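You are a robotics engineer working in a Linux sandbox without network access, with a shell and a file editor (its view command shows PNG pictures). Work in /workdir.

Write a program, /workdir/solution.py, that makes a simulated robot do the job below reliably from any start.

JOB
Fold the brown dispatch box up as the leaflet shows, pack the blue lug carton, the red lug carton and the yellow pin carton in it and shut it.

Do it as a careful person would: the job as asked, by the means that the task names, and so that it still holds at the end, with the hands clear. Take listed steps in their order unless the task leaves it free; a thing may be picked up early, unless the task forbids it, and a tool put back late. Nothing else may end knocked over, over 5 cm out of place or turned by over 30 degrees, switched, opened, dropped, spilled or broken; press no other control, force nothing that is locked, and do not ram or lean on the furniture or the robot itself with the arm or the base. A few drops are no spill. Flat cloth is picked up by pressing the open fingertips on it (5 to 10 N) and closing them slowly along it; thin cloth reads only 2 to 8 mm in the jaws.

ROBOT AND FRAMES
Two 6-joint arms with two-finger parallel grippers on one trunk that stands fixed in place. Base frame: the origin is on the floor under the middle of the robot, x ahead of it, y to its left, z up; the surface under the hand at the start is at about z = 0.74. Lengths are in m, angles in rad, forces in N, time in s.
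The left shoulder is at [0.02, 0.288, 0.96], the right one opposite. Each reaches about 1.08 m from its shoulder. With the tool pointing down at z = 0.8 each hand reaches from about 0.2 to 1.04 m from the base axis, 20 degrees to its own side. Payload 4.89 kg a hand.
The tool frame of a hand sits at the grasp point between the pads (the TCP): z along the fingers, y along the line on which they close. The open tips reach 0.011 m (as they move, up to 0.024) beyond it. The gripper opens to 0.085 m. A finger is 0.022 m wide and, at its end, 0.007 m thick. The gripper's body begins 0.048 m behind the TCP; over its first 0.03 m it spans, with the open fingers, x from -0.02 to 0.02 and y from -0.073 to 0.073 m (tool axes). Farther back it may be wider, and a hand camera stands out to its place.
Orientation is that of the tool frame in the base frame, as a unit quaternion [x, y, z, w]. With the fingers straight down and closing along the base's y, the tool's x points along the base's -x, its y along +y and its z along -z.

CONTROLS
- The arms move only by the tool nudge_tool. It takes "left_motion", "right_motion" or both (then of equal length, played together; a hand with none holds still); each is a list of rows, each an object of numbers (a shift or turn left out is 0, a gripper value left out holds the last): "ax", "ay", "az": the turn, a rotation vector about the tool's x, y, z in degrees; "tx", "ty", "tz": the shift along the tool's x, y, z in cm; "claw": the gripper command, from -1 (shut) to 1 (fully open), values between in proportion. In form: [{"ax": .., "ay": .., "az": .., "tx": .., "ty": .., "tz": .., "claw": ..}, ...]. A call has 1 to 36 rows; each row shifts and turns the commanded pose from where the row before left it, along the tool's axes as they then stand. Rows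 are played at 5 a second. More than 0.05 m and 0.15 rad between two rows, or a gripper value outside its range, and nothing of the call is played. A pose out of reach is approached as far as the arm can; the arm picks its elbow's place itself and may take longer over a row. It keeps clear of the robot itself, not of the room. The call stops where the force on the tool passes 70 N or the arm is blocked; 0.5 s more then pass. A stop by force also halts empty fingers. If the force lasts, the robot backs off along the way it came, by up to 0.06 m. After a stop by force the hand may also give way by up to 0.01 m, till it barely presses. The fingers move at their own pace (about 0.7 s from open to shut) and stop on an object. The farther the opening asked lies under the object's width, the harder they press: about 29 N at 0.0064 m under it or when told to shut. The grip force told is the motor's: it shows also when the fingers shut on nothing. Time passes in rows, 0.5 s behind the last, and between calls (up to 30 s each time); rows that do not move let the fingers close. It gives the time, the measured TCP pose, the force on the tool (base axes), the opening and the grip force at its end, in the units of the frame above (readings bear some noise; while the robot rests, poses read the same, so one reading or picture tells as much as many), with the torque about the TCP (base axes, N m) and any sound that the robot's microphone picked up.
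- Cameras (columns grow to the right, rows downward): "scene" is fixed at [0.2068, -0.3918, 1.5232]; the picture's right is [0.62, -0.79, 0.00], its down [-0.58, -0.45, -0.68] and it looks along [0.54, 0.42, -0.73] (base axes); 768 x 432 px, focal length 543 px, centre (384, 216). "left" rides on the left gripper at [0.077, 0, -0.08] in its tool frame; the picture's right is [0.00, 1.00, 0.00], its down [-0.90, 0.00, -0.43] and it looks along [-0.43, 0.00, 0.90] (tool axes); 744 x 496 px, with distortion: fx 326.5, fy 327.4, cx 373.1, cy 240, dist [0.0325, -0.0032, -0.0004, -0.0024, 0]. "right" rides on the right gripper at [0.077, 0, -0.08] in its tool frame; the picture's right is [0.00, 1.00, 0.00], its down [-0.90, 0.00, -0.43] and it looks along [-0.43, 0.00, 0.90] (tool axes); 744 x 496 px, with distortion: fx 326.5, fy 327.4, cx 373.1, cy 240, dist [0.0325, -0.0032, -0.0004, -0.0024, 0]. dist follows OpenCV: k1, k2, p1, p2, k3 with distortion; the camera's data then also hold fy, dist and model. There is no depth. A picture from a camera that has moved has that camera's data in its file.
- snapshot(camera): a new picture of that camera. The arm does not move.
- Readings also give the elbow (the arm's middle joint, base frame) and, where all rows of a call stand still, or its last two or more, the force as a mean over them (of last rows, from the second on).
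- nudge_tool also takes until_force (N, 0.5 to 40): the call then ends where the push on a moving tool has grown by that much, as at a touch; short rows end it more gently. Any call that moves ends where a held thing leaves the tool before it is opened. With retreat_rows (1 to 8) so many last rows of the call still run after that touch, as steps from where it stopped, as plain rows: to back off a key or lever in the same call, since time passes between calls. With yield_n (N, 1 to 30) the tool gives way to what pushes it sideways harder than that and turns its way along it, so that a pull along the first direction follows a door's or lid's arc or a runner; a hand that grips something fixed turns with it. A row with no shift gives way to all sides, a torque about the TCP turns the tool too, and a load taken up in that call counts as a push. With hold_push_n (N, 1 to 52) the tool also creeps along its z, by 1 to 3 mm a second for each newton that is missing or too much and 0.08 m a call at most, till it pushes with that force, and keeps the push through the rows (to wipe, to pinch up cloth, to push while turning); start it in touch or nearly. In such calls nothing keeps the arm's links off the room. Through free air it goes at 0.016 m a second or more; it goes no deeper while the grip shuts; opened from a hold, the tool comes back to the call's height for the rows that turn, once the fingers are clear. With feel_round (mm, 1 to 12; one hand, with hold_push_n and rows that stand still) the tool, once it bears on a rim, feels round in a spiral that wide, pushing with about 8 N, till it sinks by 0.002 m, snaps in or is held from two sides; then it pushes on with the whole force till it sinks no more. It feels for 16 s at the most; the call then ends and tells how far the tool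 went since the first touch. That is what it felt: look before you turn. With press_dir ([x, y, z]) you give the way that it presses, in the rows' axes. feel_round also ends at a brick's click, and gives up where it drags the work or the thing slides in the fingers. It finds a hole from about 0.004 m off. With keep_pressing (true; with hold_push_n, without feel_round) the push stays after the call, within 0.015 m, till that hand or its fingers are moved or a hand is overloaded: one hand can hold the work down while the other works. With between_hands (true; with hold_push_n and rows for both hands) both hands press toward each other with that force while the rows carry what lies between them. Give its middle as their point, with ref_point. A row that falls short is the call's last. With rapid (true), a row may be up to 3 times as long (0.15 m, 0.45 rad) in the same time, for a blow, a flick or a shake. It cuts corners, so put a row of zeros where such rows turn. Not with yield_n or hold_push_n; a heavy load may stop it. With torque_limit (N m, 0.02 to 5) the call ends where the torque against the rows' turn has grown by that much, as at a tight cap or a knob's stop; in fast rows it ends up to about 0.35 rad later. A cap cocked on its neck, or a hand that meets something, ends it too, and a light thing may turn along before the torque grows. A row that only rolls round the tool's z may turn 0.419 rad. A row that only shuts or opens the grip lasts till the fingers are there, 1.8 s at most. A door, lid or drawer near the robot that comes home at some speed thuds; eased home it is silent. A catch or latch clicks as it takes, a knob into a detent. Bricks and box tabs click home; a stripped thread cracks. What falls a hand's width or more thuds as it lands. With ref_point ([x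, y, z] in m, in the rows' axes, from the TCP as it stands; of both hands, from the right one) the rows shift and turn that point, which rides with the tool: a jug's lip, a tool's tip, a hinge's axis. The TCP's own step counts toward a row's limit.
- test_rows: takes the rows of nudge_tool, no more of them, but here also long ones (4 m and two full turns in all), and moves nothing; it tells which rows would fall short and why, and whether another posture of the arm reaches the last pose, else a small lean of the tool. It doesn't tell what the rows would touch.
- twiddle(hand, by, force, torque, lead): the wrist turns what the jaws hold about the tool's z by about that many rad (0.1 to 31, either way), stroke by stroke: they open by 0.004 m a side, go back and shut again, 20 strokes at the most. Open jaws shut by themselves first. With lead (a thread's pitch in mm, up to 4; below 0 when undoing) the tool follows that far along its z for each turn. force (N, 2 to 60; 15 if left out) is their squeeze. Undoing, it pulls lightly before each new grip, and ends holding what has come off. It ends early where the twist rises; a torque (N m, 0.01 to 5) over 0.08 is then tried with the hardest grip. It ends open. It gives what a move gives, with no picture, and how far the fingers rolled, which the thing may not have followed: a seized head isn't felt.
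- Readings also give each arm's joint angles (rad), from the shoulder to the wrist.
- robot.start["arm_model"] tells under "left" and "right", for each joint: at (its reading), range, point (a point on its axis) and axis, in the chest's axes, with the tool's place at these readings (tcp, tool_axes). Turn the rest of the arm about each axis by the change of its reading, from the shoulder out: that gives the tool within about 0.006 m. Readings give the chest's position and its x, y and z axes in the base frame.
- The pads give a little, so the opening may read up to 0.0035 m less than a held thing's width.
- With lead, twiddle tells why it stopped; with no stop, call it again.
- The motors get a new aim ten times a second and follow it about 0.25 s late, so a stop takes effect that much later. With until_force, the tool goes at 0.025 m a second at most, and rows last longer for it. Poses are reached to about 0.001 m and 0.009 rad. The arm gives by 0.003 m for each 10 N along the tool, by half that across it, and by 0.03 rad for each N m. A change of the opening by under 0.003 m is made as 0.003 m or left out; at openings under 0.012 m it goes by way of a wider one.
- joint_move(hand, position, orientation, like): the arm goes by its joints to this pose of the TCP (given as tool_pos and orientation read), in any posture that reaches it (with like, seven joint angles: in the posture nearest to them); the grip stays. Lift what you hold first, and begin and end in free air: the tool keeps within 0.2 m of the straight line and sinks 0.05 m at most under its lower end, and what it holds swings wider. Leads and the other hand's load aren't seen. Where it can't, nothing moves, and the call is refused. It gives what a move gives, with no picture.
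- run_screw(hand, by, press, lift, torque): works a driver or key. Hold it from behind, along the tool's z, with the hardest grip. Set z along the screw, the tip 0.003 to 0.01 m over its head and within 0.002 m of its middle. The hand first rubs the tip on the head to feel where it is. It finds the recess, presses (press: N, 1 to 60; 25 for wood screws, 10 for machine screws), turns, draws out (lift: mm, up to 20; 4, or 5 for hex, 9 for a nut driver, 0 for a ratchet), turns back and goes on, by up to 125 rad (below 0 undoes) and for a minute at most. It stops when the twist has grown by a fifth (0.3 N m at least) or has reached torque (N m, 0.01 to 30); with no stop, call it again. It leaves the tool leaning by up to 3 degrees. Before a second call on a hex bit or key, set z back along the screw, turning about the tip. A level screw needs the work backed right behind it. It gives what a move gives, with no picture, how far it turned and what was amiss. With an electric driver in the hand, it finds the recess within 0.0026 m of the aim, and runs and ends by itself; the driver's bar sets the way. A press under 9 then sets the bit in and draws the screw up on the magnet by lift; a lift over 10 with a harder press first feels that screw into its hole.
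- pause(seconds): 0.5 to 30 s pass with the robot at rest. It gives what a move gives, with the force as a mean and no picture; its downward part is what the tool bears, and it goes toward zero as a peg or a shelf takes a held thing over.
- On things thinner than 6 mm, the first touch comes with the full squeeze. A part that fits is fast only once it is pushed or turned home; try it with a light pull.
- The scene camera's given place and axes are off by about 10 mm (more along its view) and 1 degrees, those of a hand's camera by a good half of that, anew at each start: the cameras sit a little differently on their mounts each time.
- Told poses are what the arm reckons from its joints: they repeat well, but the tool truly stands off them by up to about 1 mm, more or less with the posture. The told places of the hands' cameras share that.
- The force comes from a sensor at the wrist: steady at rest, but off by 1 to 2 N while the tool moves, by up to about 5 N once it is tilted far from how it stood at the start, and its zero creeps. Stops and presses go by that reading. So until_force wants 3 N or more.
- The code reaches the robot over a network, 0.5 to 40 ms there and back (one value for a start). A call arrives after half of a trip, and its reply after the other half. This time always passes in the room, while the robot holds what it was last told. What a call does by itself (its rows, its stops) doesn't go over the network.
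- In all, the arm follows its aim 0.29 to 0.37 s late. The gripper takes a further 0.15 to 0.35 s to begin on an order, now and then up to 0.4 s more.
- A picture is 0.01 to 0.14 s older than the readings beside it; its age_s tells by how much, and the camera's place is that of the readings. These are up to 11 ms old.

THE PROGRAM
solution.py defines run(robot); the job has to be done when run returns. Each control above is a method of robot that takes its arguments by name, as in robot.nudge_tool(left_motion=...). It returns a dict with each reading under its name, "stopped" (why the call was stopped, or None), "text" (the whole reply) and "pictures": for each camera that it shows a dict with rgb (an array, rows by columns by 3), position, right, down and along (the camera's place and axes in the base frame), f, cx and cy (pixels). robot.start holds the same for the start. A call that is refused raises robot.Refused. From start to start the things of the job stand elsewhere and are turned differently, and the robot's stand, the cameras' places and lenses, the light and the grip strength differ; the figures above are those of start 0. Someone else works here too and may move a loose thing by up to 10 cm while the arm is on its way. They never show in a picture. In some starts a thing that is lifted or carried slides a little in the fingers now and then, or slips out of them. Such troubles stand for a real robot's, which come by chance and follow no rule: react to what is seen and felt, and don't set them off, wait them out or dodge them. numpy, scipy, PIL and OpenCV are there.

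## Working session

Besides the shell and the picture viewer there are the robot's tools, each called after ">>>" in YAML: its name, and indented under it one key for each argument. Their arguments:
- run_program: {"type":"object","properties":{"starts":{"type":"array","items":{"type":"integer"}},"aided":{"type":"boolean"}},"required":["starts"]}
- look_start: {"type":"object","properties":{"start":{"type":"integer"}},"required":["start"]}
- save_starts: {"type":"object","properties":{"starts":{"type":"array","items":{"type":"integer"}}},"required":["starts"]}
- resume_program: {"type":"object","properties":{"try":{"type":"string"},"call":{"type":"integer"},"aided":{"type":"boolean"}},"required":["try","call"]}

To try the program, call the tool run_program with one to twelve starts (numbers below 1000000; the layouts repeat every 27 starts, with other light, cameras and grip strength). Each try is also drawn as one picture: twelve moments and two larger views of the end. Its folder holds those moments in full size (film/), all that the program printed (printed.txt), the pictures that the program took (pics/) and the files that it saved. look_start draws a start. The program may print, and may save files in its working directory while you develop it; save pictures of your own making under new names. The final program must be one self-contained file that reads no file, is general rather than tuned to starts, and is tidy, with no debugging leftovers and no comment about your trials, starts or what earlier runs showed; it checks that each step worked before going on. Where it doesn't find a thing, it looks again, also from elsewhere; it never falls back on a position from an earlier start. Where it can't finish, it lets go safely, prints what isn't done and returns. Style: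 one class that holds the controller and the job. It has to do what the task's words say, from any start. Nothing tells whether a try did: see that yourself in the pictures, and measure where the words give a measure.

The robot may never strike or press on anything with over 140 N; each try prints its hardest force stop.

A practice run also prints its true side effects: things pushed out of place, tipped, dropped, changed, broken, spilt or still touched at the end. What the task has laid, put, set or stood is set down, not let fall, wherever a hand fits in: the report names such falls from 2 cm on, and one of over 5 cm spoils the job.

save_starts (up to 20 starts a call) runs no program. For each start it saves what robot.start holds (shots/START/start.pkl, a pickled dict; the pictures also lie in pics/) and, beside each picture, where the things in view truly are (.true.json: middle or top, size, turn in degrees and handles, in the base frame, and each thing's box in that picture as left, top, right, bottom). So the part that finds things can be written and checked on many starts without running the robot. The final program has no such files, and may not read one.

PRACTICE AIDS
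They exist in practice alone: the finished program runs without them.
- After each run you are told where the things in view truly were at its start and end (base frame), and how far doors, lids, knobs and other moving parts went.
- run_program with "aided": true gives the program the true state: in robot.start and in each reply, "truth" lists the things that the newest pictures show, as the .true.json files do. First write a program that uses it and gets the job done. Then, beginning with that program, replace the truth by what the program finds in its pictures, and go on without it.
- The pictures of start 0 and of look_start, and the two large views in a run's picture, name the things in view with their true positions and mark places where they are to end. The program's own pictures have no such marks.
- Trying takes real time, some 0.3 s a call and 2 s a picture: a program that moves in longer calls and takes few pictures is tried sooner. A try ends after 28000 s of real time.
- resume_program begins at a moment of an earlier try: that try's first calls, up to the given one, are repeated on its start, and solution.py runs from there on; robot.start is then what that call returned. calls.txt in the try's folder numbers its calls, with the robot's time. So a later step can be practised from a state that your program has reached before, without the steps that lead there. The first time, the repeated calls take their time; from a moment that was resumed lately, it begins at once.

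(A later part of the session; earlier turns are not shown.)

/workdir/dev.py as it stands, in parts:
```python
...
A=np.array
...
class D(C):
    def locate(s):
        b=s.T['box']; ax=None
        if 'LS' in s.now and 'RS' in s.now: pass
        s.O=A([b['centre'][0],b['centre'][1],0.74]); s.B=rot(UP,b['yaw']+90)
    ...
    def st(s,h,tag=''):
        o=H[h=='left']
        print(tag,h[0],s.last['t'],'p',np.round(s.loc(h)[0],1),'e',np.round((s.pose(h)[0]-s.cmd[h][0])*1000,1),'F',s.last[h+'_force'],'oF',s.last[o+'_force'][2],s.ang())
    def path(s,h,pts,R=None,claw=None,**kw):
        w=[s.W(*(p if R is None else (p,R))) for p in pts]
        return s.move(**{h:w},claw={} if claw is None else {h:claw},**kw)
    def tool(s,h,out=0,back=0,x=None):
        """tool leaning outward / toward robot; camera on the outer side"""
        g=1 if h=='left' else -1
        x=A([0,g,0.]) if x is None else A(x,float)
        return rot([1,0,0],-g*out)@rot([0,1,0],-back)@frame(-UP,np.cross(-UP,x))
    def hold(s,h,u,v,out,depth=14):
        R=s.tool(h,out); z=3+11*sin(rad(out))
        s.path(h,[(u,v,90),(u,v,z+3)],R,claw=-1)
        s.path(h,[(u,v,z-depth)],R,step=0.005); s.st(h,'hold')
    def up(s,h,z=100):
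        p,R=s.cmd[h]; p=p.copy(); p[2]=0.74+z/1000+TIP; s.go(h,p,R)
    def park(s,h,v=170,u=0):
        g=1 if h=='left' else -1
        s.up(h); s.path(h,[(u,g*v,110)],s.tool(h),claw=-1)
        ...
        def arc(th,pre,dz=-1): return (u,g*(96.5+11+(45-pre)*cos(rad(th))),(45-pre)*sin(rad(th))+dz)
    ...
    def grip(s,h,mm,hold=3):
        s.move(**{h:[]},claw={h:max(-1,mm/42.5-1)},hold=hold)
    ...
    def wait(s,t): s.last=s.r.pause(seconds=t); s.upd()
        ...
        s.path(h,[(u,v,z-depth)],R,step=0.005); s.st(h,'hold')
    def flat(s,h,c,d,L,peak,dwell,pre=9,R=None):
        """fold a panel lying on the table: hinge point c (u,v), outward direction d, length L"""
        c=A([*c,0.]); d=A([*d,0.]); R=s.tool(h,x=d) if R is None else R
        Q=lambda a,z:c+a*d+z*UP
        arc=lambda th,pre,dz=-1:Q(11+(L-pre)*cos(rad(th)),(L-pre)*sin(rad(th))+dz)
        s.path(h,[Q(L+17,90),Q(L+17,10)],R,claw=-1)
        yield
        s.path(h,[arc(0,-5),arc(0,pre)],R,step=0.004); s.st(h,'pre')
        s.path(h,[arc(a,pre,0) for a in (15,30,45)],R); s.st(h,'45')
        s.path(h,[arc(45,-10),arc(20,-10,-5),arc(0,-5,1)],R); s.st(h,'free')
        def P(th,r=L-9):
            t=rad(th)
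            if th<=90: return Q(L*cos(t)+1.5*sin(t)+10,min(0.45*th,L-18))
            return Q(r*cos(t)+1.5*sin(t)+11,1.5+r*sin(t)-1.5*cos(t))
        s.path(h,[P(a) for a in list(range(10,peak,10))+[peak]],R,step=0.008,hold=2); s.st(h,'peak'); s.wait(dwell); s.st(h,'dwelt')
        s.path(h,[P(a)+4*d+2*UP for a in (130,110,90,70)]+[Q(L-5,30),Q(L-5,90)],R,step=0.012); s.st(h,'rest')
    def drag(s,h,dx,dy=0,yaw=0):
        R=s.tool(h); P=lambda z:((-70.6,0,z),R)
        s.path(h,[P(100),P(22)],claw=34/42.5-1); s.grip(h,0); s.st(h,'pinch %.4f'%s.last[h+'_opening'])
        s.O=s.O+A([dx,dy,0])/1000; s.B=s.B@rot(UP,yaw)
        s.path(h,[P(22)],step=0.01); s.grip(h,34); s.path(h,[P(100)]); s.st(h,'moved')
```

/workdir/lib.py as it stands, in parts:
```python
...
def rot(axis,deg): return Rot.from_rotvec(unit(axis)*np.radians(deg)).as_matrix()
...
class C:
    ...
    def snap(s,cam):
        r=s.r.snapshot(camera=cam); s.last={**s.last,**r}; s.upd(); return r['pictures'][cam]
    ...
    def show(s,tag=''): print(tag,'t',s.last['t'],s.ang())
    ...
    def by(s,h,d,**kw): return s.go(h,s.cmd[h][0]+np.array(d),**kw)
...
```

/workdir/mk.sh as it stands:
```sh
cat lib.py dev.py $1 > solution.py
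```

View /workdir/v/a.png

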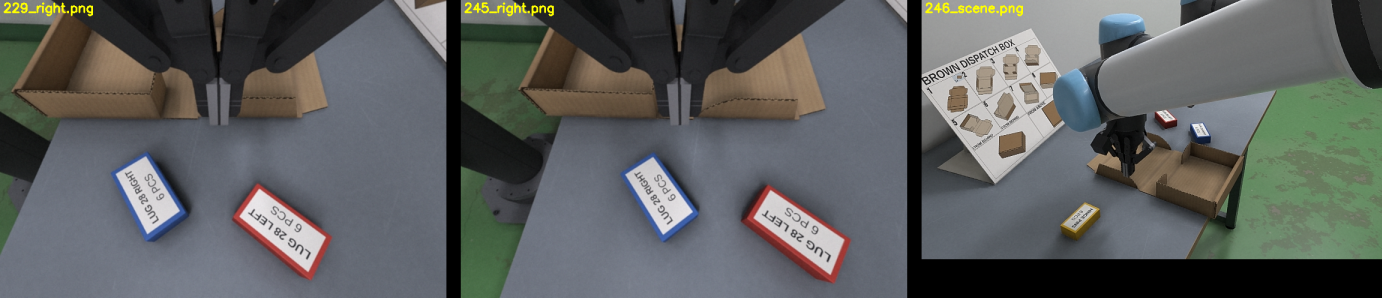

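```bash
cd /workdir; python3 - <<'E'
s=open('dev.py').read()
s=s.replace("def flat(s,h,c,d,L,peak,dwell,pre=9,R=None):","def flat(s,h,c,d,L,peak,dwell,pre=9,R=None,low=-1):").replace("arc=lambda th,pre,dz=-1:Q(","arc=lambda th,pre,dz=low:Q(").replace("s.path(h,[arc(a,pre,0) for a in (15,30,45)],R); s.st(h,'45')\n        s.path(h,[arc(45,-10),arc(20,-10,-5),arc(0,-5,1)],R); s.st(h,'free')\n        def P(th,r=L-9)","s.path(h,[arc(a,pre,low+1) for a in (15,30,45)],R); s.st(h,'45')\n        s.path(h,[arc(45,-10),arc(20,-10,-5),arc(0,-5,0)],R); s.st(h,'free')\n        def P(th,r=L-9)")
open('dev.py','w').write(s)
E
cat > e9.py <<'E'
def run(robot):
    c=D(robot); c.snap('right'); c.locate()
    h='right'
    f=c.flat(h,(255.5,-35),(1,0),38,168,15,R=c.tool(h,x=[-1,0,0]),low=-6); next(f); c.hold('left',160,45,30,17); next(f,0)
    c.park('left',u=100); c.park(h,u=100); c.snap(h); c.show(); c.locate()
    c.hold('left',15,50,33,10)
    def P(a,lift=0):
        Q=rot([0,1,0],-a); return (A([74,-35,1.5])+Q@A([181.5,0,14+lift]),Q@c.tool(h))
    c.path(h,[P(0,80),P(0)],claw=30/42.5-1); c.grip(h,0); c.st(h,'pinch %.4f'%c.last[h+'_opening'])
    c.path(h,[P(a) for a in range(5,46,5)]); c.st(h,'45')
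    c.path(h,[P(a) for a in range(50,91,5)]); c.st(h,'90'); c.wait(12); c.snap('scene')
    c.path(h,[P(a) for a in range(85,54,-5)]); c.grip(h,30); c.path(h,[P(55,50)]); c.st(h,'rest')
    c.path(h,[((60,-170,220),c.tool(h))],claw=-1); c.park('left'); c.snap('left'); c.show(); c.snap(h); c.snap('scene')
E
sh mk.sh e9.py
```

```text
(no output)
```

>>> resume_program:
  try: "022_start3"
  call: 191
  aided: true

```text
start 3: the program ran to its end; ended at 518 s after 32 calls; force stops 0; side effects: none; picture: runs/023_start3/film.png
truly, at the start (base frame, m): brown dispatch box middle [0.712, -0.073, 0.741], turned -90.0 degrees; blue lug carton middle [0.682, -0.273, 0.752], turned 37.0 degrees; brown dispatch box inside top [0.713, -0.073, 0.743], turned -90.0 degrees; red lug carton middle [0.811, -0.304, 0.752], turned 52.0 degrees; yellow pin carton middle [0.78, 0.176, 0.752], turned -3.0 degrees; brown dispatch box right front ear middle [0.613, -0.193, 0.741], turned to -0.0 degrees (shut 90.0, open 0.0); brown dispatch box right side middle [0.713, -0.193, 0.741], turned to 0.0 degrees (shut 90.0, open 0.0); brown dispatch box left front ear middle [0.612, 0.045, 0.741], turned to -0.0 degrees (shut 90.0, open 0.0); brown dispatch box right back ear middle [0.809, -0.192, 0.741], turned to 0.0 degrees (shut 90.0, open 0.0); brown dispatch box left side middle [0.711, 0.046, 0.741], turned to 0.0 degrees (shut 90.0, open 0.0); brown dispatch box front wall middle [0.615, -0.074, 0.741], turned to -0.0 degrees (shut 90.0, open 0.0); brown dispatch box wall top middle [0.589, -0.074, 0.741], turned to -0.0 degrees (shut 90.0, open 0.0); brown dispatch box inner wall middle [0.564, -0.075, 0.741], turned to -0.0 degrees (shut 90.0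, open 0.0); brown dispatch box left back ear middle [0.807, 0.046, 0.741], turned to 0.0 degrees (shut 90.0, open 0.0); brown dispatch box right lid wing middle [0.904, -0.181, 0.741], turned to 0.0 degrees (shut 90.0, open 0.0); brown dispatch box back wall middle [0.808, -0.073, 0.741], turned to -0.0 degrees (shut 90.0, open 0.0)
truly, at the end (base frame, m): brown dispatch box middle [0.603, -0.07, 0.741], turned -92.0 degrees; blue lug carton middle [0.682, -0.273, 0.752], turned 37.0 degrees; brown dispatch box inside top [0.605, -0.07, 0.743], turned -92.0 degrees; red lug carton middle [0.811, -0.304, 0.752], turned 52.0 degrees; yellow pin carton middle [0.78, 0.176, 0.752], turned -3.0 degrees; brown dispatch box left side middle [0.606, 0.027, 0.764], turned to 90.8 degrees (shut 90.0, open 0.0); brown dispatch box left back ear middle [0.676, -0.001, 0.764], turned to 89.0 degrees (shut 90.0, open 0.0); brown dispatch box wall top middle [0.532, -0.068, 0.787], turned to 86.8 degrees (shut 90.0, open 0.0); brown dispatch box inner wall middle [0.536, -0.068, 0.765], turned to 92.3 degrees (shut 90.0, open 0.0); brown dispatch box front wall middle [0.529, -0.067, 0.764], turned to 89.4 degrees (shut 90.0, open 0.0); brown dispatch box right side middle [0.6, -0.166, 0.764], turned to 90.8 degrees (shut 90.0, open 0.0); brown dispatch box back wall middle [0.7, -0.072, 0.742], turned to 0.0 degrees (shut 90.0, open 0.0); brown dispatch box left lid wing middle [0.797, 0.017, 0.759], turned to 88.9 degrees (shut 90.0, open 0.0); brown dispatch box right back ear middle [0.672, -0.142, 0.764], turned to 89.9 degrees (shut 90.0, open 0.0); brown dispatch box right lid wing middle [0.791, -0.168, 0.759], turned to 88.8 degrees (shut 90.0, open 0.0); brown dispatch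 box lid middle [0.791, -0.075, 0.742], turned to -0.0 degrees (shut 90.0, open 0.0)
truly, parts that move: brown dispatch box right front ear turns from 90 (shut) to 0 (open) degrees: -0 at the start, -0 to -0 on the way, -0 at the end; brown dispatch box right side turns from 90 (shut) to 0 (open) degrees: 0 at the start, 0 to 90.9 on the way, 90.8 at the end; brown dispatch box left front ear turns from 90 (shut) to 0 (open) degrees: -0 at the start, -0 to -0 on the way, -0 at the end; brown dispatch box right back ear turns from 90 (shut) to 0 (open) degrees: 0 at the start, 0 to 89.9 on the way, 89.9 at the end; brown dispatch box left side turns from 90 (shut) to 0 (open) degrees: 0 at the start, 0 to 90.8 on the way, 90.8 at the end; brown dispatch box front wall turns from 90 (shut) to 0 (open) degrees: -0 at the start, -0 to 89.5 on the way, 89.4 at the end; brown dispatch box wall top turns from 90 (shut) to 0 (open) degrees: -0 at the start, -0 to 87.8 on the way, 86.8 at the end; brown dispatch box inner wall turns from 90 (shut) to 0 (open) degrees: -0 at the start, -0 to 93 on the way, 92.3 at the end
```

```bash
cd /workdir; ./lg | sed 's/ .[BF]E=[0-9]*//g;s/ [LR]S=[0-9]*//g;s/ \(FW\|IW\|WT\)=[0-9]*//g'; ./pv 3 0.6 -5;  grep snapshot runs/023_start3/calls.txt | tail -6
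```

```text
/workdir/runs/023_start3
hold l 443.9 p [160.5  45.5   7.8] e [ 0.4  0.6 16.2] F [-9.8, 3.2, 30.6] oF 0.6 LW=89 RW=89 
pre r 446.4 p [304.2 -37.1   0. ] e [ 8. -2.  6.] F [24.8, 0.2, 6.4] oF 31.6 LW=89 RW=89 
45 r 447.6 p [294.7 -39.5  22.5] e [ 7.1 -4.3  7. ] F [19.4, -5.1, 8.1] oF 31.2 FLAP=37 LW=89 RW=89 
free r 449.7 p [310.1 -36.    0.2] e [ 0.6 -0.9  0.2] F [0.5, -0.9, 1.1] oF 31.3 FLAP=14 LW=89 RW=89 
peak r 454.3 p [239.  -35.7   8.4] e [ 0.6 -0.6 -0.6] F [1.0, 0.2, 1.0] oF 31.1 FLAP=14 LW=89 RW=89 
dwelt r 469.8 p [239.  -35.8   8.4] e [ 0.6 -0.7 -0.6] F [1.0, 0.1, 1.1] oF 31.1 FLAP=14 LW=89 RW=89 
rest r 473.1 p [288.9 -35.4  89.1] e [ 0.4 -0.3 -0.9] F [0.9, -0.3, 0.9] oF 30.8 FLAP=14 LW=89 RW=89 
 t 481.4 LW=89 RW=89 
hold l 484.9 p [15.3 50.2  8.8] e [0.2 0.3 9.7] F [-5.4, 2.9, 22.7] oF 0.1 LW=89 RW=89 
pinch 0.0000 r 489.1 p [255.6 -35.2  14.5] e [-0.1 -0.1 -1. ] F [-0.2, 0.6, 1.1] oF 22.8 FLAP=14 LW=89 RW=89 
45 r 491.6 p [191.7 -34.6 139.1] e [-0.8  0.5 -0.8] F [2.3, 0.6, -0.1] oF 22.1 LW=89 RW=89 
90 r 494.0 p [ 58.9 -34.5 181.5] e [-1.1  0.5 -1.6] F [1.3, 0.3, -1.4] oF 23.3 LW=89 RW=89 
rest r 512.1 p [125.3 -34.9 184.6] e [-0.4  0.3 -2.4] F [1.9, 0.3, -1.1] oF 21.6 FLAP=14 LW=89 RW=89 
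 t 517.4 FLAP=14 LW=89 RW=89 
192 436.2 s snapshot
206 481.4 s snapshot
214 506.6 s snapshot
221 517.5 s snapshot
222 517.5 s snapshot
223 517.5 s snapshot
```

View /workdir/v/a.png

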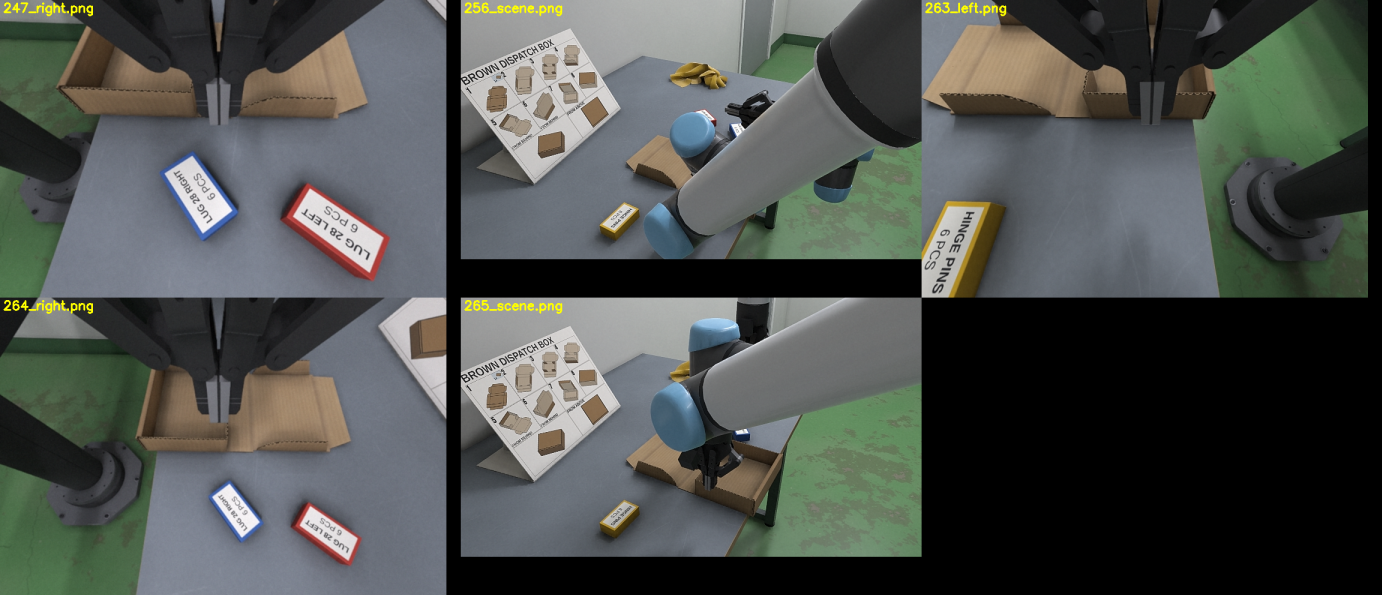

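```bash
cd /workdir; python3 - <<'E'
s=open('dev.py').read()
s=s.replace("return Q(L*cos(t)+1.5*sin(t)+10,min(0.45*th,L-18))","return Q(L*cos(t)+1.5*sin(t)+10,np.clip(L*sin(t)-11+low,low/2,L-18))")
open('dev.py','w').write(s)
E
sh mk.sh e9.py
```

```text
(no output)
```

>>> resume_program:
  try: "022_start3"
  call: 191
  aided: true

```text
start 3: the program ran to its end; ended at 519 s after 32 calls; force stops 0; side effects: none; picture: runs/024_start3/film.png
truly, at the start (base frame, m): brown dispatch box middle [0.712, -0.073, 0.741], turned -90.0 degrees; blue lug carton middle [0.682, -0.273, 0.752], turned 37.0 degrees; brown dispatch box inside top [0.713, -0.073, 0.743], turned -90.0 degrees; red lug carton middle [0.811, -0.304, 0.752], turned 52.0 degrees; yellow pin carton middle [0.78, 0.176, 0.752], turned -3.0 degrees; brown dispatch box right front ear middle [0.613, -0.193, 0.741], turned to -0.0 degrees (shut 90.0, open 0.0); brown dispatch box right side middle [0.713, -0.193, 0.741], turned to 0.0 degrees (shut 90.0, open 0.0); brown dispatch box left front ear middle [0.612, 0.045, 0.741], turned to -0.0 degrees (shut 90.0, open 0.0); brown dispatch box right back ear middle [0.809, -0.192, 0.741], turned to 0.0 degrees (shut 90.0, open 0.0); brown dispatch box left side middle [0.711, 0.046, 0.741], turned to 0.0 degrees (shut 90.0, open 0.0); brown dispatch box front wall middle [0.615, -0.074, 0.741], turned to -0.0 degrees (shut 90.0, open 0.0); brown dispatch box wall top middle [0.589, -0.074, 0.741], turned to -0.0 degrees (shut 90.0, open 0.0); brown dispatch box inner wall middle [0.564, -0.075, 0.741], turned to -0.0 degrees (shut 90.0, open 0.0); brown dispatch box left back ear middle [0.807, 0.046, 0.741], turned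 to 0.0 degrees (shut 90.0, open 0.0); brown dispatch box right lid wing middle [0.904, -0.181, 0.741], turned to 0.0 degrees (shut 90.0, open 0.0); brown dispatch box back wall middle [0.808, -0.073, 0.741], turned to -0.0 degrees (shut 90.0, open 0.0)
truly, at the end (base frame, m): brown dispatch box middle [0.601, -0.069, 0.741], turned -94.0 degrees; blue lug carton middle [0.682, -0.273, 0.752], turned 37.0 degrees; brown dispatch box inside top [0.603, -0.069, 0.743], turned -94.0 degrees; red lug carton middle [0.811, -0.304, 0.752], turned 52.0 degrees; yellow pin carton middle [0.78, 0.176, 0.752], turned -3.0 degrees; brown dispatch box left side middle [0.607, 0.027, 0.764], turned to 90.8 degrees (shut 90.0, open 0.0); brown dispatch box left back ear middle [0.677, -0.003, 0.764], turned to 89.0 degrees (shut 90.0, open 0.0); brown dispatch box left lid wing middle [0.763, 0.023, 0.825], turned to 51.3 degrees (shut 90.0, open 0.0); brown dispatch box right lid wing middle [0.748, -0.171, 0.827], turned to 88.7 degrees (shut 90.0, open 0.0); brown dispatch box wall top middle [0.53, -0.065, 0.787], turned to 86.8 degrees (shut 90.0, open 0.0); brown dispatch box inner wall middle [0.534, -0.065, 0.765], turned to 92.3 degrees (shut 90.0, open 0.0); brown dispatch box front wall middle [0.527, -0.064, 0.764], turned to 89.4 degrees (shut 90.0, open 0.0); brown dispatch box back wall middle [0.694, -0.075, 0.754], turned to 33.4 degrees (shut 90.0, open 0.0); brown dispatch box right back ear middle [0.667, -0.144, 0.764], turned to 89.9 degrees (shut 90.0, open 0.0); brown dispatch box lid flap middle [0.803, -0.082, 0.874], turned to 86.1 degrees (shut 90.0, open 0.0); brown dispatch box right side middle [0.595, -0.165, 0.764], turned to 90.8 degrees (shut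 90.0, open 0.0)
truly, parts that move: brown dispatch box right front ear turns from 90 (shut) to 0 (open) degrees: -0 at the start, -0 to -0 on the way, -0 at the end; brown dispatch box right side turns from 90 (shut) to 0 (open) degrees: 0 at the start, 0 to 90.8 on the way, 90.8 at the end; brown dispatch box left front ear turns from 90 (shut) to 0 (open) degrees: -0 at the start, -0 to -0 on the way, -0 at the end; brown dispatch box right back ear turns from 90 (shut) to 0 (open) degrees: 0 at the start, 0 to 89.9 on the way, 89.9 at the end; brown dispatch box left side turns from 90 (shut) to 0 (open) degrees: 0 at the start, 0 to 90.8 on the way, 90.8 at the end; brown dispatch box front wall turns from 90 (shut) to 0 (open) degrees: -0 at the start, -0 to 89.4 on the way, 89.4 at the end; brown dispatch box wall top turns from 90 (shut) to 0 (open) degrees: -0 at the start, -0 to 86.8 on the way, 86.8 at the end; brown dispatch box inner wall turns from 90 (shut) to 0 (open) degrees: -0 at the start, -0 to 92.3 on the way, 92.3 at the end
```

```bash
cd /workdir; cat > lg2 <<'E'
./lg "$1" | sed 's/ .[BF]E=[0-9]*//g;s/ [LR]S=[0-9]*//g;s/ \(FW\|IW\|WT\)=[0-9]*//g'
E
chmod +x lg2; ./lg2; ./pv 3 0.6 -5;  grep snapshot runs/024_start3/calls.txt | tail -6
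```

```text
/workdir/runs/024_start3
hold l 443.9 p [160.5  45.7   7.7] e [ 0.4  0.8 16.1] F [-9.8, 3.3, 30.7] oF 0.2 LW=89 RW=89 
pre r 446.4 p [304.3 -36.5  -0.1] e [ 8.  -1.5  5.9] F [23.3, 1.7, 6.8] oF 31.9 LW=89 RW=89 
45 r 447.6 p [294.9 -38.6  22.7] e [ 7.2 -3.5  7.2] F [18.7, -5.0, 7.9] oF 31.2 FLAP=38 LW=89 RW=89 
free r 449.7 p [310.3 -35.7  -0.1] e [ 0.7 -0.6 -0.1] F [0.1, -0.1, 2.4] oF 31.2 FLAP=14 LW=89 RW=89 
peak r 454.3 p [239.2 -35.1  10.1] e [0.7 0.  1.1] F [1.4, 0.1, 4.1] oF 30.9 FLAP=164 LW=89 RW=89 
dwelt r 469.8 p [239.2 -35.1   9.7] e [0.7 0.  0.7] F [1.6, 0.0, 3.5] oF 31.0 FLAP=165 LW=89 RW=89 
rest r 473.1 p [289.  -35.5  89.2] e [ 0.4 -0.4 -0.8] F [0.4, 0.0, 0.0] oF 30.9 FLAP=99 LW=89 RW=89 
 t 481.2 FLAP=99 LW=89 RW=89 
hold l 484.8 p [15.7 50.5  8.3] e [0.6 0.6 9.3] F [-5.0, 2.6, 22.8] oF 0.1 LW=89 RW=89 
pinch 0.0032 r 489.2 p [257.1 -35.1  15.8] e [ 1.4 -0.1  0.3] F [3.9, 0.4, 1.1] oF 22.8 FLAP=90 LW=89 RW=89 
45 r 491.7 p [191.9 -34.7 140.5] e [-0.7  0.3  0.6] F [5.2, 1.1, 0.9] oF 22.7 BW=34 FLAP=87 LID=14 LW=89 RW=89 
90 r 494.1 p [ 58.8 -37.3 181.9] e [-1.3 -2.2 -1.1] F [2.3, -4.6, -1.4] oF 23.3 BW=71 FLAP=86 LID=23 LW=30 RW=89 
rest r 512.3 p [125.5 -34.9 185.6] e [-0.2 -0.  -1.4] F [1.1, 1.8, -0.6] oF 20.8 BW=33 FLAP=86 LID=9 LW=51 RW=89 
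 t 518.6 BW=33 FLAP=86 LID=9 LW=51 RW=89 
192 436.2 s snapshot
206 481.3 s snapshot
214 506.7 s snapshot
221 518.6 s snapshot
222 518.6 s snapshot
223 518.7 s snapshot
```

View /workdir/v/a.png

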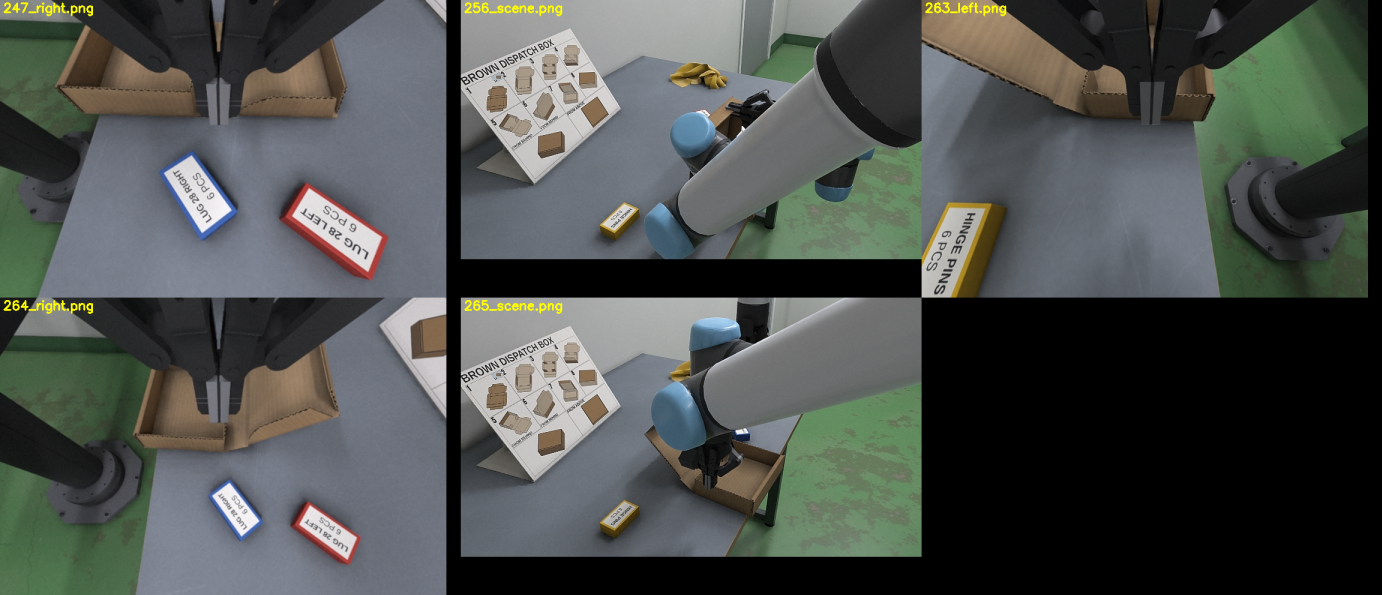

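```bash
cd /workdir; cat >> dev.py <<'E'
    def presswall(s,h,v,depth=9):
        R=s.tool(h,back=40,out=10)
        s.path(h,[(-72,v,110),(-70,v,56)],R,claw=-1); s.path(h,[(-70,v,51-depth)],R,step=0.005); s.st(h,'hold')
E
cat > e9.py <<'E'
def run(robot):
    c=D(robot); c.snap('right'); c.locate()
    h='right'; c.park('left',v=220); c.drag(h,30); c.park(h,u=100); c.snap(h); c.locate()
    c.presswall('left',45)
    def P(a,lift=0):
        Q=rot([0,1,0],-a); return (A([74,-35,1.5])+Q@A([180,0,14+lift]),Q@rot([0,1,0],-9)@c.tool(h))
    c.path(h,[P(0,80),P(0)],claw=30/42.5-1); c.grip(h,0); c.st(h,'pinch %.4f'%c.last[h+'_opening'])
    c.path(h,[P(a) for a in range(5,51,5)]); c.st(h,'50'); c.wait(8)
    c.path(h,[P(a) for a in range(45,27,-5)]); c.grip(h,30); c.path(h,[P(30,60)]); c.st(h,'rest')
    R=c.tool(h,x=[-1,0,0]); v=-35
    C_=lambda a:(74+183*cos(rad(a))+11,v,1.5+183*sin(rad(a))-20)
    c.path(h,[(200,v,190),A(C_(28))+[18,0,60],A(C_(28))+[18,0,0]],R,claw=-1)
    for a in (30,45,60,75,90,100):
        c.path(h,[C_(a-7),C_(a)],R,step=0.01); c.st(h,a)
    c.wait(8); c.snap('scene')
    def L(b,r=110): return (74-r*sin(rad(b))+1.5*cos(rad(b))+11*np.clip(4*cos(rad(b)),0,1),v,46.5+r*cos(rad(b))+1.5*sin(rad(b)))
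    for b in (20,30,40,50,60):
        c.path(h,[L(b-5),L(b)],R,step=0.01); c.st(h,b)
    c.snap('left'); c.by('left',[-0.03,0,0.03]); c.path('left',[(-120,200,110)],c.tool('left',back=20)); c.st(h,'left off')
    for b in (65,70,75,80,85,90,93):
        c.path(h,[L(b)],R,step=0.005); c.st(h,b)
    c.snap('left'); c.wait(10); c.up(h,120); c.st(h,'off'); c.park(h); c.wait(10); c.snap(h); c.show(); c.wait(30); c.snap(h); c.show()
E
sh mk.sh e9.py
```

```text
(no output)
```

>>> resume_program:
  try: "024_start3"
  call: 206
  aided: true

```text
start 3: the program ran to its end; ended at 616 s after 53 calls; force stops 0; side effects: none; picture: runs/025_start3/film.png
truly, at the start (base frame, m): brown dispatch box middle [0.712, -0.073, 0.741], turned -90.0 degrees; blue lug carton middle [0.682, -0.273, 0.752], turned 37.0 degrees; brown dispatch box inside top [0.713, -0.073, 0.743], turned -90.0 degrees; red lug carton middle [0.811, -0.304, 0.752], turned 52.0 degrees; yellow pin carton middle [0.78, 0.176, 0.752], turned -3.0 degrees; brown dispatch box right front ear middle [0.613, -0.193, 0.741], turned to -0.0 degrees (shut 90.0, open 0.0); brown dispatch box right side middle [0.713, -0.193, 0.741], turned to 0.0 degrees (shut 90.0, open 0.0); brown dispatch box left front ear middle [0.612, 0.045, 0.741], turned to -0.0 degrees (shut 90.0, open 0.0); brown dispatch box right back ear middle [0.809, -0.192, 0.741], turned to 0.0 degrees (shut 90.0, open 0.0); brown dispatch box left side middle [0.711, 0.046, 0.741], turned to 0.0 degrees (shut 90.0, open 0.0); brown dispatch box front wall middle [0.615, -0.074, 0.741], turned to -0.0 degrees (shut 90.0, open 0.0); brown dispatch box wall top middle [0.589, -0.074, 0.741], turned to -0.0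 degrees (shut 90.0, open 0.0); brown dispatch box inner wall middle [0.564, -0.075, 0.741], turned to -0.0 degrees (shut 90.0, open 0.0); brown dispatch box left back ear middle [0.807, 0.046, 0.741], turned to 0.0 degrees (shut 90.0, open 0.0); brown dispatch box right lid wing middle [0.904, -0.181, 0.741], turned to 0.0 degrees (shut 90.0, open 0.0); brown dispatch box back wall middle [0.808, -0.073, 0.741], turned to -0.0 degrees (shut 90.0, open 0.0)
truly, at the end (base frame, m): brown dispatch box middle [0.632, -0.069, 0.741], turned -91.0 degrees; blue lug carton middle [0.682, -0.273, 0.752], turned 37.0 degrees; brown dispatch box inside top [0.634, -0.07, 0.743], turned -91.0 degrees; red lug carton middle [0.811, -0.304, 0.752], turned 52.0 degrees; yellow pin carton middle [0.78, 0.176, 0.752], turned -3.0 degrees; brown dispatch box right side middle [0.63, -0.166, 0.764], turned to 90.8 degrees (shut 90.0, open 0.0); brown dispatch box right back ear middle [0.701, -0.142, 0.764], turned to 89.9 degrees (shut 90.0, open 0.0); brown dispatch box left side middle [0.634, 0.027, 0.764], turned to 90.8 degrees (shut 90.0, open 0.0); brown dispatch box wall top middle [0.561, -0.068, 0.787], turned to 86.1 degrees (shut 90.0, open 0.0); brown dispatch box inner wall middle [0.565, -0.068, 0.765], turned to 93.0 degrees (shut 90.0, open 0.0); brown dispatch box front wall middle [0.558, -0.068, 0.764], turned to 89.4 degrees (shut 90.0, open 0.0); brown dispatch box right lid wing middle [0.814, -0.166, 0.786], turned to 88.7 degrees (shut 90.0, open 0.0); brown dispatch box back wall middle [0.728, -0.071, 0.747], turned to 14.5 degrees (shut 90.0, open 0.0); brown dispatch box left back ear middle [0.704, 0.0, 0.764], turned to 89.0 degrees (shut 90.0,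 open 0.0); brown dispatch box lid middle [0.817, -0.073, 0.769], turned to -1.0 degrees (shut 90.0, open 0.0); brown dispatch box lid flap middle [0.877, -0.074, 0.802], turned to 99.2 degrees (shut 90.0, open 0.0)
truly, parts that move: brown dispatch box right front ear turns from 90 (shut) to 0 (open) degrees: -0 at the start, -0 to -0 on the way, -0 at the end; brown dispatch box right side turns from 90 (shut) to 0 (open) degrees: 0 at the start, 0 to 90.8 on the way, 90.8 at the end; brown dispatch box left front ear turns from 90 (shut) to 0 (open) degrees: -0 at the start, -0 to 89.6 on the way, 89.6 at the end; brown dispatch box right back ear turns from 90 (shut) to 0 (open) degrees: 0 at the start, 0 to 89.9 on the way, 89.9 at the end; brown dispatch box left side turns from 90 (shut) to 0 (open) degrees: 0 at the start, 0 to 90.8 on the way, 90.8 at the end; brown dispatch box front wall turns from 90 (shut) to 0 (open) degrees: -0 at the start, -0 to 89.9 on the way, 89.4 at the end; brown dispatch box wall top turns from 90 (shut) to 0 (open) degrees: -0 at the start, -0 to 86.8 on the way, 86.1 at the end; brown dispatch box inner wall turns from 90 (shut) to 0 (open) degrees: -0 at the start, -0 to 93.9 on the way, 93 at the end
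```

```bash
cd /workdir; ./lg2; ./pv 3 0.6 -5;  grep snapshot runs/025_start3/calls.txt | tail -6
```

```text
/workdir/runs/025_start3
pinch 0.0095 r 488.3 p [-71.1  -0.3  22.8] e [-0.3 -0.3  0.8] F [-0.1, -0.2, 1.9] oF -0.6 LW=89 RW=89 
moved r 492.4 p [-70.6   0.  101.2] e [ 0.2 -0.   1.2] F [-0.8, -0.3, 0.4] oF -0.7 LW=89 RW=89 
hold l 499.1 p [-69.4  44.4  50.8] e [ 0.3 -0.6  8.5] F [-1.1, 5.9, 15.6] oF 0.5 FLAP=99 RW=89 
pinch 0.0029 r 503.6 p [254.5 -34.9  15.6] e [0.5 0.2 0.1] F [2.6, -0.2, 1.0] oF 16.1 FLAP=99 LW=89 RW=89 
50 r 506.3 p [179.  -35.3 148.1] e [ 0.1 -0.2 -0.1] F [4.0, 0.7, -0.4] oF 15.3 BW=38 FLAP=96 LID=15 LW=89 RW=89 
rest r 518.9 p [192.9 -35.3 154.9] e [ 0.  -0.3 -0.6] F [1.5, -0.1, -0.5] oF 15.1 FLAP=98 LID=-1 LW=89 RW=89 
30 r 525.2 p [243.  -34.8  72.8] e [-0.4  0.2 -0.2] F [1.3, -0.3, 1.0] oF 15.2 BW=17 FLAP=120 LW=89 RW=89 
45 r 527.0 p [214.3 -35.4 110.8] e [-0.1 -0.4 -0.1] F [0.0, -0.4, 0.1] oF 15.1 BW=16 FLAP=99 LW=89 RW=89 
60 r 528.8 p [176.3 -34.8 139.9] e [-0.1  0.2 -0.1] F [-0.4, 0.1, 0.6] oF 15.4 BW=16 FLAP=99 LW=89 RW=89 
75 r 530.7 p [132.5 -35.1 158.3] e [ 0.3 -0.1  0. ] F [-0.5, -0.6, 0.6] oF 15.3 BW=16 FLAP=99 RW=89 
90 r 532.5 p [ 85.2 -35.5 164.7] e [ 0.3 -0.5  0.2] F [-0.3, -0.3, 0.7] oF 15.5 BW=16 FLAP=99 RW=89 
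100 r 533.9 p [ 53.2 -35.4 162.1] e [-0.  -0.4  0.4] F [0.4, -0.1, 0.8] oF 15.0 BW=16 FLAP=99 RW=89 
20 r 543.5 p [ 48.8 -35.1 150.9] e [ 0.1 -0.1  0.5] F [0.0, -0.1, 1.5] oF 14.8 BW=16 LW=89 RW=89 
30 r 544.6 p [ 30.7 -34.9 143.2] e [-0.5  0.1  0.7] F [-0.2, -0.2, 0.1] oF 14.9 BW=16 LW=89 RW=89 
40 r 545.6 p [ 15.6 -34.7 132.2] e [0.3 0.3 0.5] F [0.2, -0.4, 1.0] oF 15.1 BW=16 LW=89 RW=89 
50 r 546.6 p [  1.5 -34.8 119.3] e [-0.1  0.2  0.9] F [0.5, 0.2, 0.6] oF 15.1 BW=16 LW=89 RW=89 
60 r 547.7 p [ -9.9 -35.  103.4] e [-0.3  0.   0.6] F [0.4, -0.2, 0.5] oF 15.1 BW=16 LW=89 RW=89 
left off r 550.6 p [ -9.4 -34.9 103.4] e [0.2 0.1 0.6] F [0.5, -0.3, 0.4] oF -1.6 BW=14 LID=-1 RW=89 
65 r 551.6 p [-14.2 -35.4  95. ] e [-0.  -0.4  0.7] F [0.4, 0.0, 1.2] oF -1.6 BW=14 LID=-1 RW=89 
70 r 552.6 p [-17.8 -35.3  86.2] e [ 0.2 -0.3  0.7] F [0.3, -0.8, 1.0] oF -1.7 BW=14 LID=-1 RW=89 
75 r 553.7 p [-21.1 -34.5  76.4] e [-0.1  0.5 -0. ] F [0.0, 0.1, 0.3] oF -1.3 BW=14 LID=-1 RW=89 
80 r 554.9 p [-26.6 -35.2  68. ] e [-0.1 -0.2  0.9] F [-0.2, -0.4, 1.6] oF -1.5 BW=14 LID=-1 RW=89 
85 r 556.1 p [-31.8 -35.3  58.5] e [-0.1 -0.3  0.9] F [-0.3, -0.1, 0.9] oF -1.5 BW=14 LID=-1 RW=89 
90 r 557.4 p [-36.3 -35.   48.3] e [-0.2 -0.   0.3] F [0.0, -0.1, 0.6] oF -1.5 BW=14 LID=-1 RW=89 
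93 r 558.4 p [-36.5 -35.3  42.9] e [-0.5 -0.3  0.7] F [0.4, 1.0, 0.8] oF -1.5 BW=14 LID=-1 RW=89 
off r 570.2 p [-36.  -34.8 120.5] e [0.  0.2 0.5] F [0.3, -0.1, -0.5] oF -1.4 BW=14 LID=-1 LW=89 RW=89 
 t 585.0 BW=14 FLAP=99 LID=-1 RW=89 
 t 615.6 BW=14 FLAP=99 LID=-1 RW=89 
217 495.7 s snapshot
235 542.5 s snapshot
241 547.7 s snapshot
251 558.5 s snapshot
257 585.0 s snapshot
259 615.6 s snapshot
```

View /workdir/v/a.png

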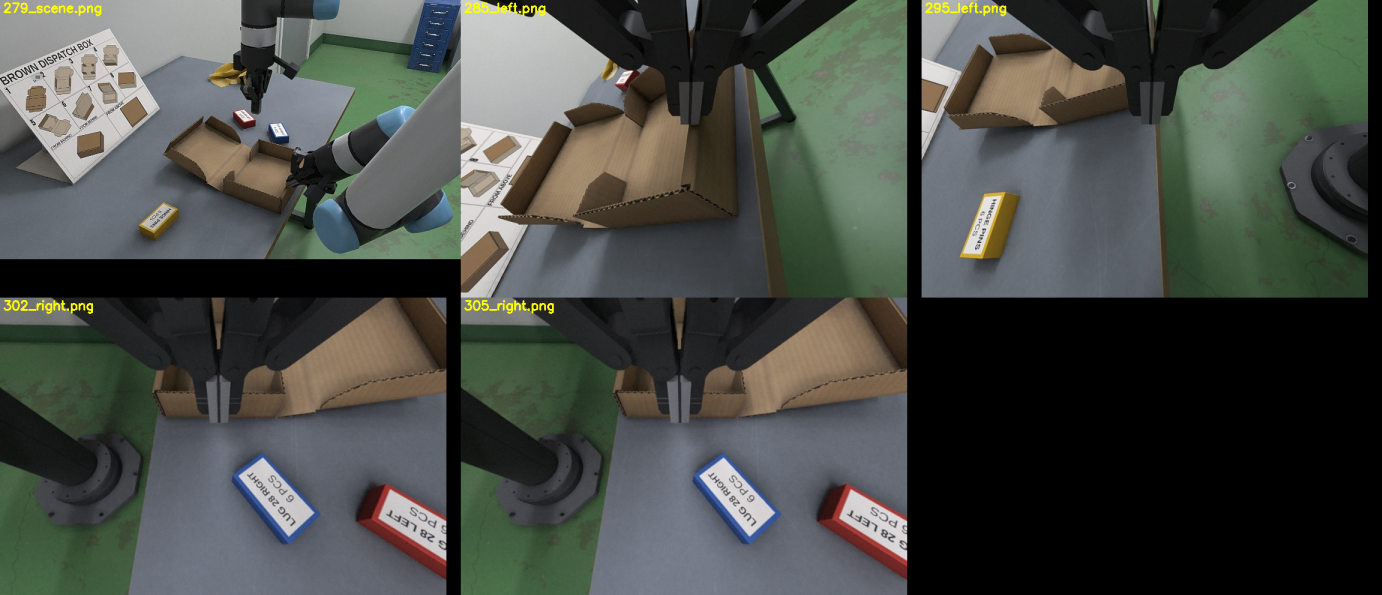

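```bash
cd /workdir; python3 - <<'E'
s=open('e9.py').read()
a=s.index("    h='right'; c.park"); b=s.index("    R=c.tool(h,x=")
s=s[:a]+"    h='right'; c.presswall('left',45)\n"+s[b:]
s=s.replace("A(C_(28))+[18,0,60],A(C_(28))+[18,0,0]]","A(C_(14))+[15,0,90],A(C_(14))+[15,0,0],A(C_(14))+[-3,0,0]]").replace("for a in (30,45,60,75,90,100):","for a in (22,30,45,60,75,90,100):").replace("+11,v,1.5+183*sin(rad(a))-20)","+11-3*cos(rad(a)),v,1.5+183*sin(rad(a))-18)").replace("[C_(a-7),C_(a)],R,step=0.01","[C_(a-7),C_(a)],R,step=0.015")
open('e9.py','w').write(s)
E
sh mk.sh e9.py
```

```text
(no output)
```

>>> resume_program:
  try: "025_start3"
  call: 259
  aided: true

```text
start 3: the program ran to its end; ended at 716 s after 37 calls; force stops 0; side effects: none; picture: runs/026_start3/film.png
truly, at the start (base frame, m): brown dispatch box middle [0.712, -0.073, 0.741], turned -90.0 degrees; blue lug carton middle [0.682, -0.273, 0.752], turned 37.0 degrees; brown dispatch box inside top [0.713, -0.073, 0.743], turned -90.0 degrees; red lug carton middle [0.811, -0.304, 0.752], turned 52.0 degrees; yellow pin carton middle [0.78, 0.176, 0.752], turned -3.0 degrees; brown dispatch box right front ear middle [0.613, -0.193, 0.741], turned to -0.0 degrees (shut 90.0, open 0.0); brown dispatch box right side middle [0.713, -0.193, 0.741], turned to 0.0 degrees (shut 90.0, open 0.0); brown dispatch box left front ear middle [0.612, 0.045, 0.741], turned to -0.0 degrees (shut 90.0, open 0.0); brown dispatch box right back ear middle [0.809, -0.192, 0.741], turned to 0.0 degrees (shut 90.0, open 0.0); brown dispatch box left side middle [0.711, 0.046, 0.741], turned to 0.0 degrees (shut 90.0, open 0.0); brown dispatch box front wall middle [0.615, -0.074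, 0.741], turned to -0.0 degrees (shut 90.0, open 0.0); brown dispatch box wall top middle [0.589, -0.074, 0.741], turned to -0.0 degrees (shut 90.0, open 0.0); brown dispatch box inner wall middle [0.564, -0.075, 0.741], turned to -0.0 degrees (shut 90.0, open 0.0); brown dispatch box left back ear middle [0.807, 0.046, 0.741], turned to 0.0 degrees (shut 90.0, open 0.0); brown dispatch box right lid wing middle [0.904, -0.181, 0.741], turned to 0.0 degrees (shut 90.0, open 0.0); brown dispatch box back wall middle [0.808, -0.073, 0.741], turned to -0.0 degrees (shut 90.0, open 0.0)
truly, at the end (base frame, m): brown dispatch box middle [0.627, -0.071, 0.741], turned -93.0 degrees; blue lug carton middle [0.682, -0.273, 0.752], turned 37.0 degrees; brown dispatch box inside top [0.629, -0.071, 0.743], turned -93.0 degrees; red lug carton middle [0.811, -0.304, 0.752], turned 52.0 degrees; yellow pin carton middle [0.78, 0.176, 0.752], turned -3.0 degrees; brown dispatch box right lid wing middle [0.69, -0.167, 0.841], turned to 88.7 degrees (shut 90.0, open 0.0); brown dispatch box right side middle [0.623, -0.167, 0.764], turned to 90.8 degrees (shut 90.0, open 0.0); brown dispatch box right back ear middle [0.695, -0.145, 0.764], turned to 89.1 degrees (shut 90.0, open 0.0); brown dispatch box lid flap middle [0.676, -0.073, 0.902], turned to 99.0 degrees (shut 90.0, open 0.0); brown dispatch box lid middle [0.711, -0.075, 0.843], turned to 54.8 degrees (shut 90.0, open 0.0); brown dispatch box left side middle [0.632, 0.025, 0.764], turned to 90.8 degrees (shut 90.0, open 0.0); brown dispatch box wall top middle [0.556, -0.068, 0.787], turned to 86.2 degrees (shut 90.0, open 0.0); brown dispatch box inner wall middle [0.56, -0.068, 0.765], turned to 92.9 degrees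 (shut 90.0, open 0.0); brown dispatch box front wall middle [0.553, -0.068, 0.764], turned to 89.4 degrees (shut 90.0, open 0.0); brown dispatch box back wall middle [0.716, -0.075, 0.759], turned to 50.7 degrees (shut 90.0, open 0.0); brown dispatch box left lid wing middle [0.699, 0.018, 0.841], turned to 88.6 degrees (shut 90.0, open 0.0)
truly, parts that move: brown dispatch box right front ear turns from 90 (shut) to 0 (open) degrees: -0 at the start, -0 to -0 on the way, -0 at the end; brown dispatch box right side turns from 90 (shut) to 0 (open) degrees: 0 at the start, 0 to 90.8 on the way, 90.8 at the end; brown dispatch box left front ear turns from 90 (shut) to 0 (open) degrees: -0 at the start, -0 to 90 on the way, 89.6 at the end; brown dispatch box right back ear turns from 90 (shut) to 0 (open) degrees: 0 at the start, 0 to 90.1 on the way, 89.1 at the end; brown dispatch box left side turns from 90 (shut) to 0 (open) degrees: 0 at the start, 0 to 90.8 on the way, 90.8 at the end; brown dispatch box front wall turns from 90 (shut) to 0 (open) degrees: -0 at the start, -0 to 90.5 on the way, 89.4 at the end; brown dispatch box wall top turns from 90 (shut) to 0 (open) degrees: -0 at the start, -0 to 86.8 on the way, 86.2 at the end; brown dispatch box inner wall turns from 90 (shut) to 0 (open) degrees: -0 at the start, -0 to 93.9 on the way, 92.9 at the end
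```

```bash
cd /workdir; ./lg2; ./pv 3 0.6 -5;  grep snapshot runs/026_start3/calls.txt | tail -6
```

```text
/workdir/runs/026_start3
hold l 619.2 p [-69.6  45.1  50.9] e [0.1 0.1 8.7] F [-1.0, 5.0, 15.2] oF 0.5 BW=14 LID=-1 LW=89 RW=89 
22 r 625.4 p [253.1 -36.2  52.6] e [ 1.2 -1.1  0.5] F [4.1, -1.8, 1.7] oF 15.0 BW=21 FLAP=99 LID=2 LW=89 RW=89 
30 r 626.7 p [241.6 -36.   75.7] e [ 0.7 -0.9  0.7] F [3.7, -0.9, 1.9] oF 15.5 BW=27 FLAP=99 LID=5 LW=89 RW=89 
45 r 628.1 p [212.  -35.2 112.4] e [-0.2 -0.1 -0.5] F [1.7, -1.0, 0.1] oF 15.1 BW=39 FLAP=99 LID=9 LW=89 RW=89 
60 r 629.5 p [174.9 -35.2 141.4] e [-0.1 -0.1 -0.6] F [1.1, -0.3, 0.4] oF 15.2 BW=52 FLAP=99 LID=11 LW=89 RW=89 
75 r 631.0 p [131.5 -35.2 159.6] e [-0.1 -0.  -0.7] F [0.5, 0.0, 0.1] oF 15.2 BW=67 FLAP=99 LID=11 LW=89 RW=89 
90 r 632.4 p [ 85.3 -35.4 166.2] e [ 0.3 -0.2 -0.3] F [1.2, -0.4, 0.1] oF 15.1 BW=82 FLAP=99 LID=11 LW=89 RW=89 
100 r 633.6 p [ 53.9 -35.  162.8] e [ 0.2  0.1 -0.9] F [1.7, 1.3, 0.7] oF 15.8 BW=91 FLAP=99 LID=14 LW=89 RW=89 
20 r 643.4 p [ 49.1 -35.2 149.9] e [ 0.3 -0.1 -0.5] F [1.7, -1.0, 1.8] oF 15.1 BW=91 FLAP=99 LID=19 LW=89 RW=89 
30 r 644.5 p [ 30.9 -35.1 142.1] e [-0.4  0.  -0.4] F [0.8, -0.4, 0.6] oF 15.4 BW=91 FLAP=99 LID=29 LW=89 RW=89 
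40 r 645.5 p [ 15.3 -35.  131.9] e [-0.1  0.2  0.2] F [1.9, 0.2, 1.1] oF 15.3 BW=91 FLAP=99 LID=39 LW=89 RW=89 
50 r 646.5 p [  2.1 -35.3 118.2] e [ 0.4 -0.2 -0.2] F [1.2, 0.6, 1.4] oF 15.3 BW=91 FLAP=99 LID=49 LW=89 RW=89 
60 r 647.5 p [ -9.9 -35.6 102.2] e [-0.4 -0.5 -0.6] F [0.9, -0.6, 1.5] oF 15.3 BW=91 FLAP=99 LID=59 LW=89 RW=89 
left off r 650.5 p [-10.  -35.4 102.3] e [-0.4 -0.3 -0.5] F [0.4, -0.7, 1.1] oF -1.9 BW=90 FLAP=99 LID=58 LW=89 RW=89 
65 r 651.5 p [-14.5 -35.9  93.8] e [-0.3 -0.8 -0.5] F [0.2, 0.1, 1.6] oF -1.8 BW=90 FLAP=99 LID=64 LW=89 RW=89 
70 r 652.5 p [-17.6 -35.7  85. ] e [ 0.3 -0.5 -0.5] F [1.5, 0.4, 2.0] oF -1.9 BW=90 FLAP=99 LID=69 LW=89 RW=89 
75 r 653.5 p [-21.3 -35.7  76. ] e [-0.4 -0.6 -0.4] F [0.2, -0.3, 1.5] oF -1.8 BW=91 FLAP=99 LID=74 LW=89 RW=89 
80 r 654.8 p [-26.7 -35.5  66.3] e [-0.3 -0.4 -0.8] F [0.1, -0.3, 2.2] oF -1.9 BW=90 FLAP=99 LID=80 LW=89 RW=89 
85 r 656.0 p [-31.5 -35.9  57.1] e [ 0.1 -0.8 -0.5] F [0.9, -1.3, 1.3] oF -1.9 BW=90 FLAP=99 LID=85 LW=89 RW=89 
90 r 657.2 p [-36.2 -35.8  47.4] e [-0.2 -0.6 -0.6] F [0.9, -0.3, 1.8] oF -1.7 BW=90 FLAP=99 LID=90 LW=89 RW=89 
93 r 658.3 p [-36.1 -35.5  42.8] e [-0.2 -0.3  0.6] F [-1.1, -1.3, 5.1] oF -1.8 BW=90 FLAP=99 LID=92 LW=89 RW=89 
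off r 670.1 p [-36.3 -35.8 119.5] e [-0.4 -0.6 -0.5] F [-0.9, -0.3, 0.6] oF -1.7 BW=83 FLAP=99 LID=66 LW=89 RW=89 
 t 684.9 BW=51 FLAP=99 LID=55 LW=89 RW=89 
 t 715.5 BW=51 FLAP=99 LID=55 LW=89 RW=89 
260 615.7 s snapshot
272 642.2 s snapshot
278 647.6 s snapshot
288 658.3 s snapshot
294 684.9 s snapshot
296 715.5 s snapshot
```

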